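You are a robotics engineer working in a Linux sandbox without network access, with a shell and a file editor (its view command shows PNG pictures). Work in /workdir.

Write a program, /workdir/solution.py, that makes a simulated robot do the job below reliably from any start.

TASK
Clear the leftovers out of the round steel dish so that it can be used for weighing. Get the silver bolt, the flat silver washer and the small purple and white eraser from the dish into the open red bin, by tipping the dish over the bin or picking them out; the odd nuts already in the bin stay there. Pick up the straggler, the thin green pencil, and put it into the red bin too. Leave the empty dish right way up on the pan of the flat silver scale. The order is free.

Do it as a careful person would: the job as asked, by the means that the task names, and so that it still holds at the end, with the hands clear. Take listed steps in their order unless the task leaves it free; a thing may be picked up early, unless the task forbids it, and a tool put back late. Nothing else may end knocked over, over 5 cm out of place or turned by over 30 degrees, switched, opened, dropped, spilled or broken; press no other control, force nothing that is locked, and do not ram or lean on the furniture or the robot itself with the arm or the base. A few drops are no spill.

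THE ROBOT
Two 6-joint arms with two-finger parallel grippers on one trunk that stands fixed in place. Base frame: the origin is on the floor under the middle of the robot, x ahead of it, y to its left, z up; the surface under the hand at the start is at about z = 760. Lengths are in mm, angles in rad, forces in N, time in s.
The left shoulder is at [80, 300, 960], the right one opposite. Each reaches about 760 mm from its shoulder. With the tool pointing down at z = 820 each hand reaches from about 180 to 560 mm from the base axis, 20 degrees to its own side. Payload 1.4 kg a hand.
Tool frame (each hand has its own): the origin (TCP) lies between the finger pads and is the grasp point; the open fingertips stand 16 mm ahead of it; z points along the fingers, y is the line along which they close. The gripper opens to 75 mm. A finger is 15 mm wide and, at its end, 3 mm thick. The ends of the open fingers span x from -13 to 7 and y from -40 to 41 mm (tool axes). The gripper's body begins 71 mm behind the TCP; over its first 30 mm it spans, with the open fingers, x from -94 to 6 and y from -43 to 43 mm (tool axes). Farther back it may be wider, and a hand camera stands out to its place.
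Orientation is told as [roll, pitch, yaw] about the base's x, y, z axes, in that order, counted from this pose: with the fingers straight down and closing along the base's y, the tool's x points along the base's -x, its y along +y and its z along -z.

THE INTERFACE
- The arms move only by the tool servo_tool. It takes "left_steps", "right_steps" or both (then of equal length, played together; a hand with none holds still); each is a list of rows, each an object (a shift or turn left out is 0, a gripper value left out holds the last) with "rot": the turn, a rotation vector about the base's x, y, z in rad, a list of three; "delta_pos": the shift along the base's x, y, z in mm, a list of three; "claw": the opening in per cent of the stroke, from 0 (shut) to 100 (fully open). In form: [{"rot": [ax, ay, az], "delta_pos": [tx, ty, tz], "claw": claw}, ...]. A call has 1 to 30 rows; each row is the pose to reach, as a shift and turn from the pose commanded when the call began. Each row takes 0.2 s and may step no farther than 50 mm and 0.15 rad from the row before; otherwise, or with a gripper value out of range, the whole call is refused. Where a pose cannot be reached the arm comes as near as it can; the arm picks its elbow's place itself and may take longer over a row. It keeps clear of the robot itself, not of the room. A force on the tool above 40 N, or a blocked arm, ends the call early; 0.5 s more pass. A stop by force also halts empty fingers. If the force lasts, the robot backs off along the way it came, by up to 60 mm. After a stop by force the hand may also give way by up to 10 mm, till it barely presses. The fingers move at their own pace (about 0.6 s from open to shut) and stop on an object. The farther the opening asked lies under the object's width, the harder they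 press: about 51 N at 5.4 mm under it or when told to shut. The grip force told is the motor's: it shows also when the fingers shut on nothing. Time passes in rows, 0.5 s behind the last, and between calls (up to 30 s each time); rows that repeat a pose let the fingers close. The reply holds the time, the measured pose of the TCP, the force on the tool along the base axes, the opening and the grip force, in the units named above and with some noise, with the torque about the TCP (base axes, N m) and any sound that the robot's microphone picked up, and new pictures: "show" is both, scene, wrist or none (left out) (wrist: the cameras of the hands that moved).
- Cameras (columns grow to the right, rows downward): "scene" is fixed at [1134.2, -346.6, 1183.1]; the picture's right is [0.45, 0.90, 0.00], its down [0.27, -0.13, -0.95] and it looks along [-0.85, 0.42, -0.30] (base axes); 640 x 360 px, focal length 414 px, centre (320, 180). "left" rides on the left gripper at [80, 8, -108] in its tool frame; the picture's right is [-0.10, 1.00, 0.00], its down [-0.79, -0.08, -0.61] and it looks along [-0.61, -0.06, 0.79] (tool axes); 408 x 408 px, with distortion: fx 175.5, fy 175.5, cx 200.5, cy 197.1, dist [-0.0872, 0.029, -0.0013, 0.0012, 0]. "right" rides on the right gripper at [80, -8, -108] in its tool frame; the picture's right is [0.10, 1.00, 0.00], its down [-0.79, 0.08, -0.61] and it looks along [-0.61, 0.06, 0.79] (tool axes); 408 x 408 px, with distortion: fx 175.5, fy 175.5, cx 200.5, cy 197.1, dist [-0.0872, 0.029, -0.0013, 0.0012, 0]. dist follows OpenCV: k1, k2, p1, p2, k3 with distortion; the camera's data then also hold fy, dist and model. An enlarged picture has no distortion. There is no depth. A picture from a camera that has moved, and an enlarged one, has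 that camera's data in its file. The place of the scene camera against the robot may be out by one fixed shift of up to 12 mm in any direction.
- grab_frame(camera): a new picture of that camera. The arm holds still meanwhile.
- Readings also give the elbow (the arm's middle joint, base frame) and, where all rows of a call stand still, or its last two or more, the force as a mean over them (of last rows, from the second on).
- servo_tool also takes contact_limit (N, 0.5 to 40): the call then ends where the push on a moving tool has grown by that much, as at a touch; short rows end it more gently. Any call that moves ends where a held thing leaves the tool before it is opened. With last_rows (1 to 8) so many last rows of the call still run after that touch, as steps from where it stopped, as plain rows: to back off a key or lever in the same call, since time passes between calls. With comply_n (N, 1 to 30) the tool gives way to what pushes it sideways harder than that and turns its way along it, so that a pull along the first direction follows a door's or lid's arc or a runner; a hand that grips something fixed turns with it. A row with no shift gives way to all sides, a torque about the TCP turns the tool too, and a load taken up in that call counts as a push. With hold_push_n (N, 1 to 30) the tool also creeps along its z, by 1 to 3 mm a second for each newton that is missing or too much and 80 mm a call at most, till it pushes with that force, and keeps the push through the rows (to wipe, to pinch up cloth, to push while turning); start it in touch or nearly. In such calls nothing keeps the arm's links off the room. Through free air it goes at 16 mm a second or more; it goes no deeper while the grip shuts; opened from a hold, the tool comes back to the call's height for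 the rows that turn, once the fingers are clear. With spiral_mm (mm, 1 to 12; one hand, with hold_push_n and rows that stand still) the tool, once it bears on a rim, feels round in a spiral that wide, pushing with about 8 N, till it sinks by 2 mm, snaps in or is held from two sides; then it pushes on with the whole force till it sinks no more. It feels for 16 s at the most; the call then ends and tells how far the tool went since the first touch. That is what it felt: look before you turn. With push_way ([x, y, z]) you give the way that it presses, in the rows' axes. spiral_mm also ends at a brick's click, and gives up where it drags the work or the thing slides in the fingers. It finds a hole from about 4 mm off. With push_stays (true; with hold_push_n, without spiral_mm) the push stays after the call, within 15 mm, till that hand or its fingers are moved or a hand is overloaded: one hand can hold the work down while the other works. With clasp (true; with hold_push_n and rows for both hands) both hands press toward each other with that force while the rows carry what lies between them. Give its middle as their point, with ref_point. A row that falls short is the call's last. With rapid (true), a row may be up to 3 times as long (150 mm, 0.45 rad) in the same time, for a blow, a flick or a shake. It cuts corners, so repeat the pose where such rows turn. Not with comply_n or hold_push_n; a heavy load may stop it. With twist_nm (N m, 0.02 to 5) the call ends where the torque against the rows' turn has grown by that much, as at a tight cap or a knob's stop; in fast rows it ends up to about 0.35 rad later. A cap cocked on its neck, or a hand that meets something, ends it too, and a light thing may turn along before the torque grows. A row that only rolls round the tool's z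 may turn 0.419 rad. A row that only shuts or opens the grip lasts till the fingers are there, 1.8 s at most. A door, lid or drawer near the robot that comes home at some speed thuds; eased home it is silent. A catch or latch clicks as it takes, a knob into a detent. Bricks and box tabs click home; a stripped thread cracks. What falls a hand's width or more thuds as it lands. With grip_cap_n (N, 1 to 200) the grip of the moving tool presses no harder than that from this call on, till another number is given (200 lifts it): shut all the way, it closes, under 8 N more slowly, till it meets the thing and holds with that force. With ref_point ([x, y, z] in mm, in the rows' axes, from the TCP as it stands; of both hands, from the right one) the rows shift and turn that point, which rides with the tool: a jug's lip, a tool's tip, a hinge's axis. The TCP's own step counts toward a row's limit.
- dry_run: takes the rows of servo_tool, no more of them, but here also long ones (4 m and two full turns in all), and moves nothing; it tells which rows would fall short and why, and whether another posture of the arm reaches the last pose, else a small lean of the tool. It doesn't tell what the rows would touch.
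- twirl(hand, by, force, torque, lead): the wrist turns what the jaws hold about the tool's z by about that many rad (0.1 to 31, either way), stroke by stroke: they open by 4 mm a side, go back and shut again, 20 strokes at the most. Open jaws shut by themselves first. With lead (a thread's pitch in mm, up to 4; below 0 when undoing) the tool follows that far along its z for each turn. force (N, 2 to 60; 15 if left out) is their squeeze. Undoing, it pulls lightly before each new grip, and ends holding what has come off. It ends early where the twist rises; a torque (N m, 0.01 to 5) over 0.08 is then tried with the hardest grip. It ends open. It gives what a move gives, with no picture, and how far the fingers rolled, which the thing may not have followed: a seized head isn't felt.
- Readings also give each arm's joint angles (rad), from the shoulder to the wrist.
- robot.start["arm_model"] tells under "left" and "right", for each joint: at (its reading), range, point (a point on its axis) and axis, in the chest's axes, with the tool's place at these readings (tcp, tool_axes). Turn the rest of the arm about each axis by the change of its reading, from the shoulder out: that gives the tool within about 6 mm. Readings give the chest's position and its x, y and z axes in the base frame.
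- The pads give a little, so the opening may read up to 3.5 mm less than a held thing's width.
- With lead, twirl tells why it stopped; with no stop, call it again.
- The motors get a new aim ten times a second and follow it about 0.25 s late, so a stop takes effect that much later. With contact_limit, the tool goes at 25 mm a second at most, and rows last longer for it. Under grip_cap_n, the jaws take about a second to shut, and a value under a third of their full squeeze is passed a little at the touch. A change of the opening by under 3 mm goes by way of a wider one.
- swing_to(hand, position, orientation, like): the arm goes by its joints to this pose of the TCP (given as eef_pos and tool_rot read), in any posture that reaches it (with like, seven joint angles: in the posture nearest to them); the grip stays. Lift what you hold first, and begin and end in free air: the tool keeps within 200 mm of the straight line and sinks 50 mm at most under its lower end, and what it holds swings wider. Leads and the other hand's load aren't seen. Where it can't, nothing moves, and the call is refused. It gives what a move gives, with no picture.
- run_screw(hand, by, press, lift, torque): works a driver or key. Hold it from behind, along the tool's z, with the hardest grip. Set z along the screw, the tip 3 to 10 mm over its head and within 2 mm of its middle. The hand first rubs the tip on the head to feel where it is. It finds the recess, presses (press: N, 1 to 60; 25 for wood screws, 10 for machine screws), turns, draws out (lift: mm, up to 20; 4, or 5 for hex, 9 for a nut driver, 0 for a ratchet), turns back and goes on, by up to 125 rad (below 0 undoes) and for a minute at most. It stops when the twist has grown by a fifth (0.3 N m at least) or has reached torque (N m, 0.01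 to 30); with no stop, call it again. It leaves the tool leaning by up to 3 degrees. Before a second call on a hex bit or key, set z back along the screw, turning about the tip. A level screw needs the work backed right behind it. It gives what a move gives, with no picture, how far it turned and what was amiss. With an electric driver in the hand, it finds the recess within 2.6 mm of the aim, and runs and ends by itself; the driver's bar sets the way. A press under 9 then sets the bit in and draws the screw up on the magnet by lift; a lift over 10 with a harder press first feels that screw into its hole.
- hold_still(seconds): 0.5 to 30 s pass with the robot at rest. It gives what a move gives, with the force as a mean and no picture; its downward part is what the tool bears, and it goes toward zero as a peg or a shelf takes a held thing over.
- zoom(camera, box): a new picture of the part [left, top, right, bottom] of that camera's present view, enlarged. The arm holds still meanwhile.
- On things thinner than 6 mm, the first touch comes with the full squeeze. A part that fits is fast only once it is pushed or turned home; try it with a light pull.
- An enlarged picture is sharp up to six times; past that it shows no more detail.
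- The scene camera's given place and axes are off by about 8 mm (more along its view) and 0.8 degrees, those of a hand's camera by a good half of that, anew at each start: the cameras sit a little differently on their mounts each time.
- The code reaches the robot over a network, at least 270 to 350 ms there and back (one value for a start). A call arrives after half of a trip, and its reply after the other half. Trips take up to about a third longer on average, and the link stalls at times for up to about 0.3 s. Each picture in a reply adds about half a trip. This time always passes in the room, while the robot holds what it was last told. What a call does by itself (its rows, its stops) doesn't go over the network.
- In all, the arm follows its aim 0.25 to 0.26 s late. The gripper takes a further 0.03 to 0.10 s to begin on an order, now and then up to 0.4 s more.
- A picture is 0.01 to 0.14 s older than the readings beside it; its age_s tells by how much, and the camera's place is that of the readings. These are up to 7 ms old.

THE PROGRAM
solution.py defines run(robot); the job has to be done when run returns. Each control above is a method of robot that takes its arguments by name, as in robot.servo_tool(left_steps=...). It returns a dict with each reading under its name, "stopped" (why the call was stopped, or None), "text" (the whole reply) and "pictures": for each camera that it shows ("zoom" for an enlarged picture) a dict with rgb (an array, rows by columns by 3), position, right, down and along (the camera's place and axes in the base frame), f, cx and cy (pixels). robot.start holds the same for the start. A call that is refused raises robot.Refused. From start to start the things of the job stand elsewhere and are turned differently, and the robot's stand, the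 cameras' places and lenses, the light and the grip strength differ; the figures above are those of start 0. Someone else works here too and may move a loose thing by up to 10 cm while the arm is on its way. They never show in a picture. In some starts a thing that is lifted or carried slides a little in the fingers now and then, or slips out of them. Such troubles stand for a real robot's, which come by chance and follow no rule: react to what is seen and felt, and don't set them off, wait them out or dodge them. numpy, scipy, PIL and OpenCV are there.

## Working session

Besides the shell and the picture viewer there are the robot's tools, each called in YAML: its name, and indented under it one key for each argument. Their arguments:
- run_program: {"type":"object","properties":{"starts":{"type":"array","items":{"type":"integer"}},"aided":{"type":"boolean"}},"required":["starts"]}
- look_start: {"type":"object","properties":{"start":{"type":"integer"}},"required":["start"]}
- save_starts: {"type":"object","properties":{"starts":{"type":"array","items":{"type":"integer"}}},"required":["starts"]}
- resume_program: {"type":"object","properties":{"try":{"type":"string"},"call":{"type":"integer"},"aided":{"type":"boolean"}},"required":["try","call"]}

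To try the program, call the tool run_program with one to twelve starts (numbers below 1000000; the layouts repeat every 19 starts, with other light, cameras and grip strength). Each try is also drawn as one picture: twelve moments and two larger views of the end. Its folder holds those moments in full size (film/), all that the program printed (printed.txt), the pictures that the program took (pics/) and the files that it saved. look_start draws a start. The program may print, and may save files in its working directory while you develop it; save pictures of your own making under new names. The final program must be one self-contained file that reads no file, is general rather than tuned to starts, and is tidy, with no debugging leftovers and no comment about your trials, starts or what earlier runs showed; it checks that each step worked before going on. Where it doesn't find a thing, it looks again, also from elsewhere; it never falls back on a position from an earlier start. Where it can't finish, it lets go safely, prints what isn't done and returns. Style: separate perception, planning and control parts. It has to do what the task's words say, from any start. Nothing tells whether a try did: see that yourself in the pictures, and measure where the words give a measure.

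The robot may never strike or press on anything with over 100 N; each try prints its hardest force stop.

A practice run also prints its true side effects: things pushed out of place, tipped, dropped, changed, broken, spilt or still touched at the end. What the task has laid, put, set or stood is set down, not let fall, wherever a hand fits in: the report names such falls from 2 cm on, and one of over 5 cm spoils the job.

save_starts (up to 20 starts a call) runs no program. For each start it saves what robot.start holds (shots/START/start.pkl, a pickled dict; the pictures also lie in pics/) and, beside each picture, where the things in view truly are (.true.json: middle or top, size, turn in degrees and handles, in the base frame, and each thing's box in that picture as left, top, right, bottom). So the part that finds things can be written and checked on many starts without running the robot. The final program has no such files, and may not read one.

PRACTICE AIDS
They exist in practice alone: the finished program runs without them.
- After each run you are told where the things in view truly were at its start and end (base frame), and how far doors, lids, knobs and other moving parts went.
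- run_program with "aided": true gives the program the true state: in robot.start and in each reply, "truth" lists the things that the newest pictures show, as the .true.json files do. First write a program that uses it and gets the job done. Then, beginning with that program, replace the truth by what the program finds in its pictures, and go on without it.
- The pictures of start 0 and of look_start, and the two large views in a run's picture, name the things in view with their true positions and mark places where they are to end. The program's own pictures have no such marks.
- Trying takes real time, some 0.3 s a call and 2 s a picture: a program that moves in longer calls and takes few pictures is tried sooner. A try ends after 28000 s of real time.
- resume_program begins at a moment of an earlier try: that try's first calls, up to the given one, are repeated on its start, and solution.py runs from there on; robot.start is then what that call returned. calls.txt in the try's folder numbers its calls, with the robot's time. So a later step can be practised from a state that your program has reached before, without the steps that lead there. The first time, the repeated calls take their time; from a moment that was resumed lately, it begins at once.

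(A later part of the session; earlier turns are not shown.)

View /workdir/v/a.png

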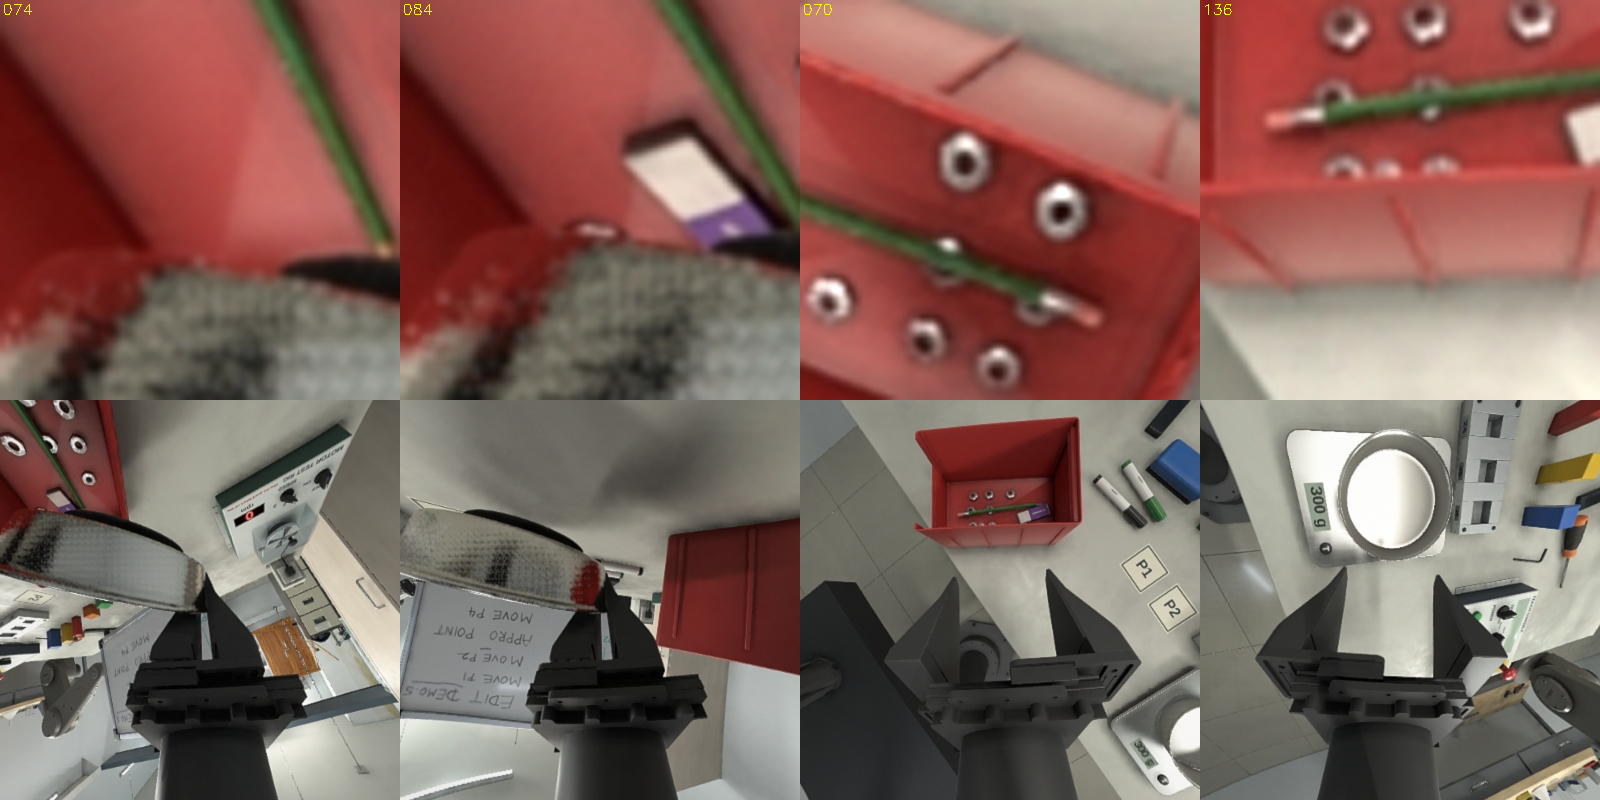

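```bash
cd /workdir && cmp solution.py final_023.py && cmp solution.py runs/023_start130/solution.py && echo "same as tested"; grep -nE "\bopen\(|pickle|truth|trace|imwrite|imread|TODO|debug|sleep|start [0-9]" solution.py; grep -n "print(" solution.py; head -14 solution.py; grep -n "^# [A-Z]" solution.py | head -20; python -m py_compile solution.py && echo compiles
```

```text
same as tested
2014:                print(f"setback: {setback}")
2027:            print("not done: a part lies on the bench")
2033:            print("not done: the eraser does not show in the bin")
2035:            print("not done: the pencil is not in the bin")
2037:            print("not done: the dish is not empty" if self.placed else "not done: the dish is not on the scale")
"""Empty the steel dish and the stray pencil into the red bin, and stand the dish on the scale.

Parts: geometry and kinematics, perception, planning, control, and the job itself.
Lengths are in mm and angles in rad. A pose is a 4 x 4 matrix in the base frame.
"""
import itertools

import cv2
import numpy as np
from scipy import ndimage
from scipy.spatial.transform import Rotation

HANDS = ("left", "right")

17:# Geometry and kinematics
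189:# What the things and the hand are like
191:# A thing's frame stands at the middle of its underside, with z up. The bin's low front and
256:# Perception
937:# Planning
1281:# Control
1477:# The job
compiles
```

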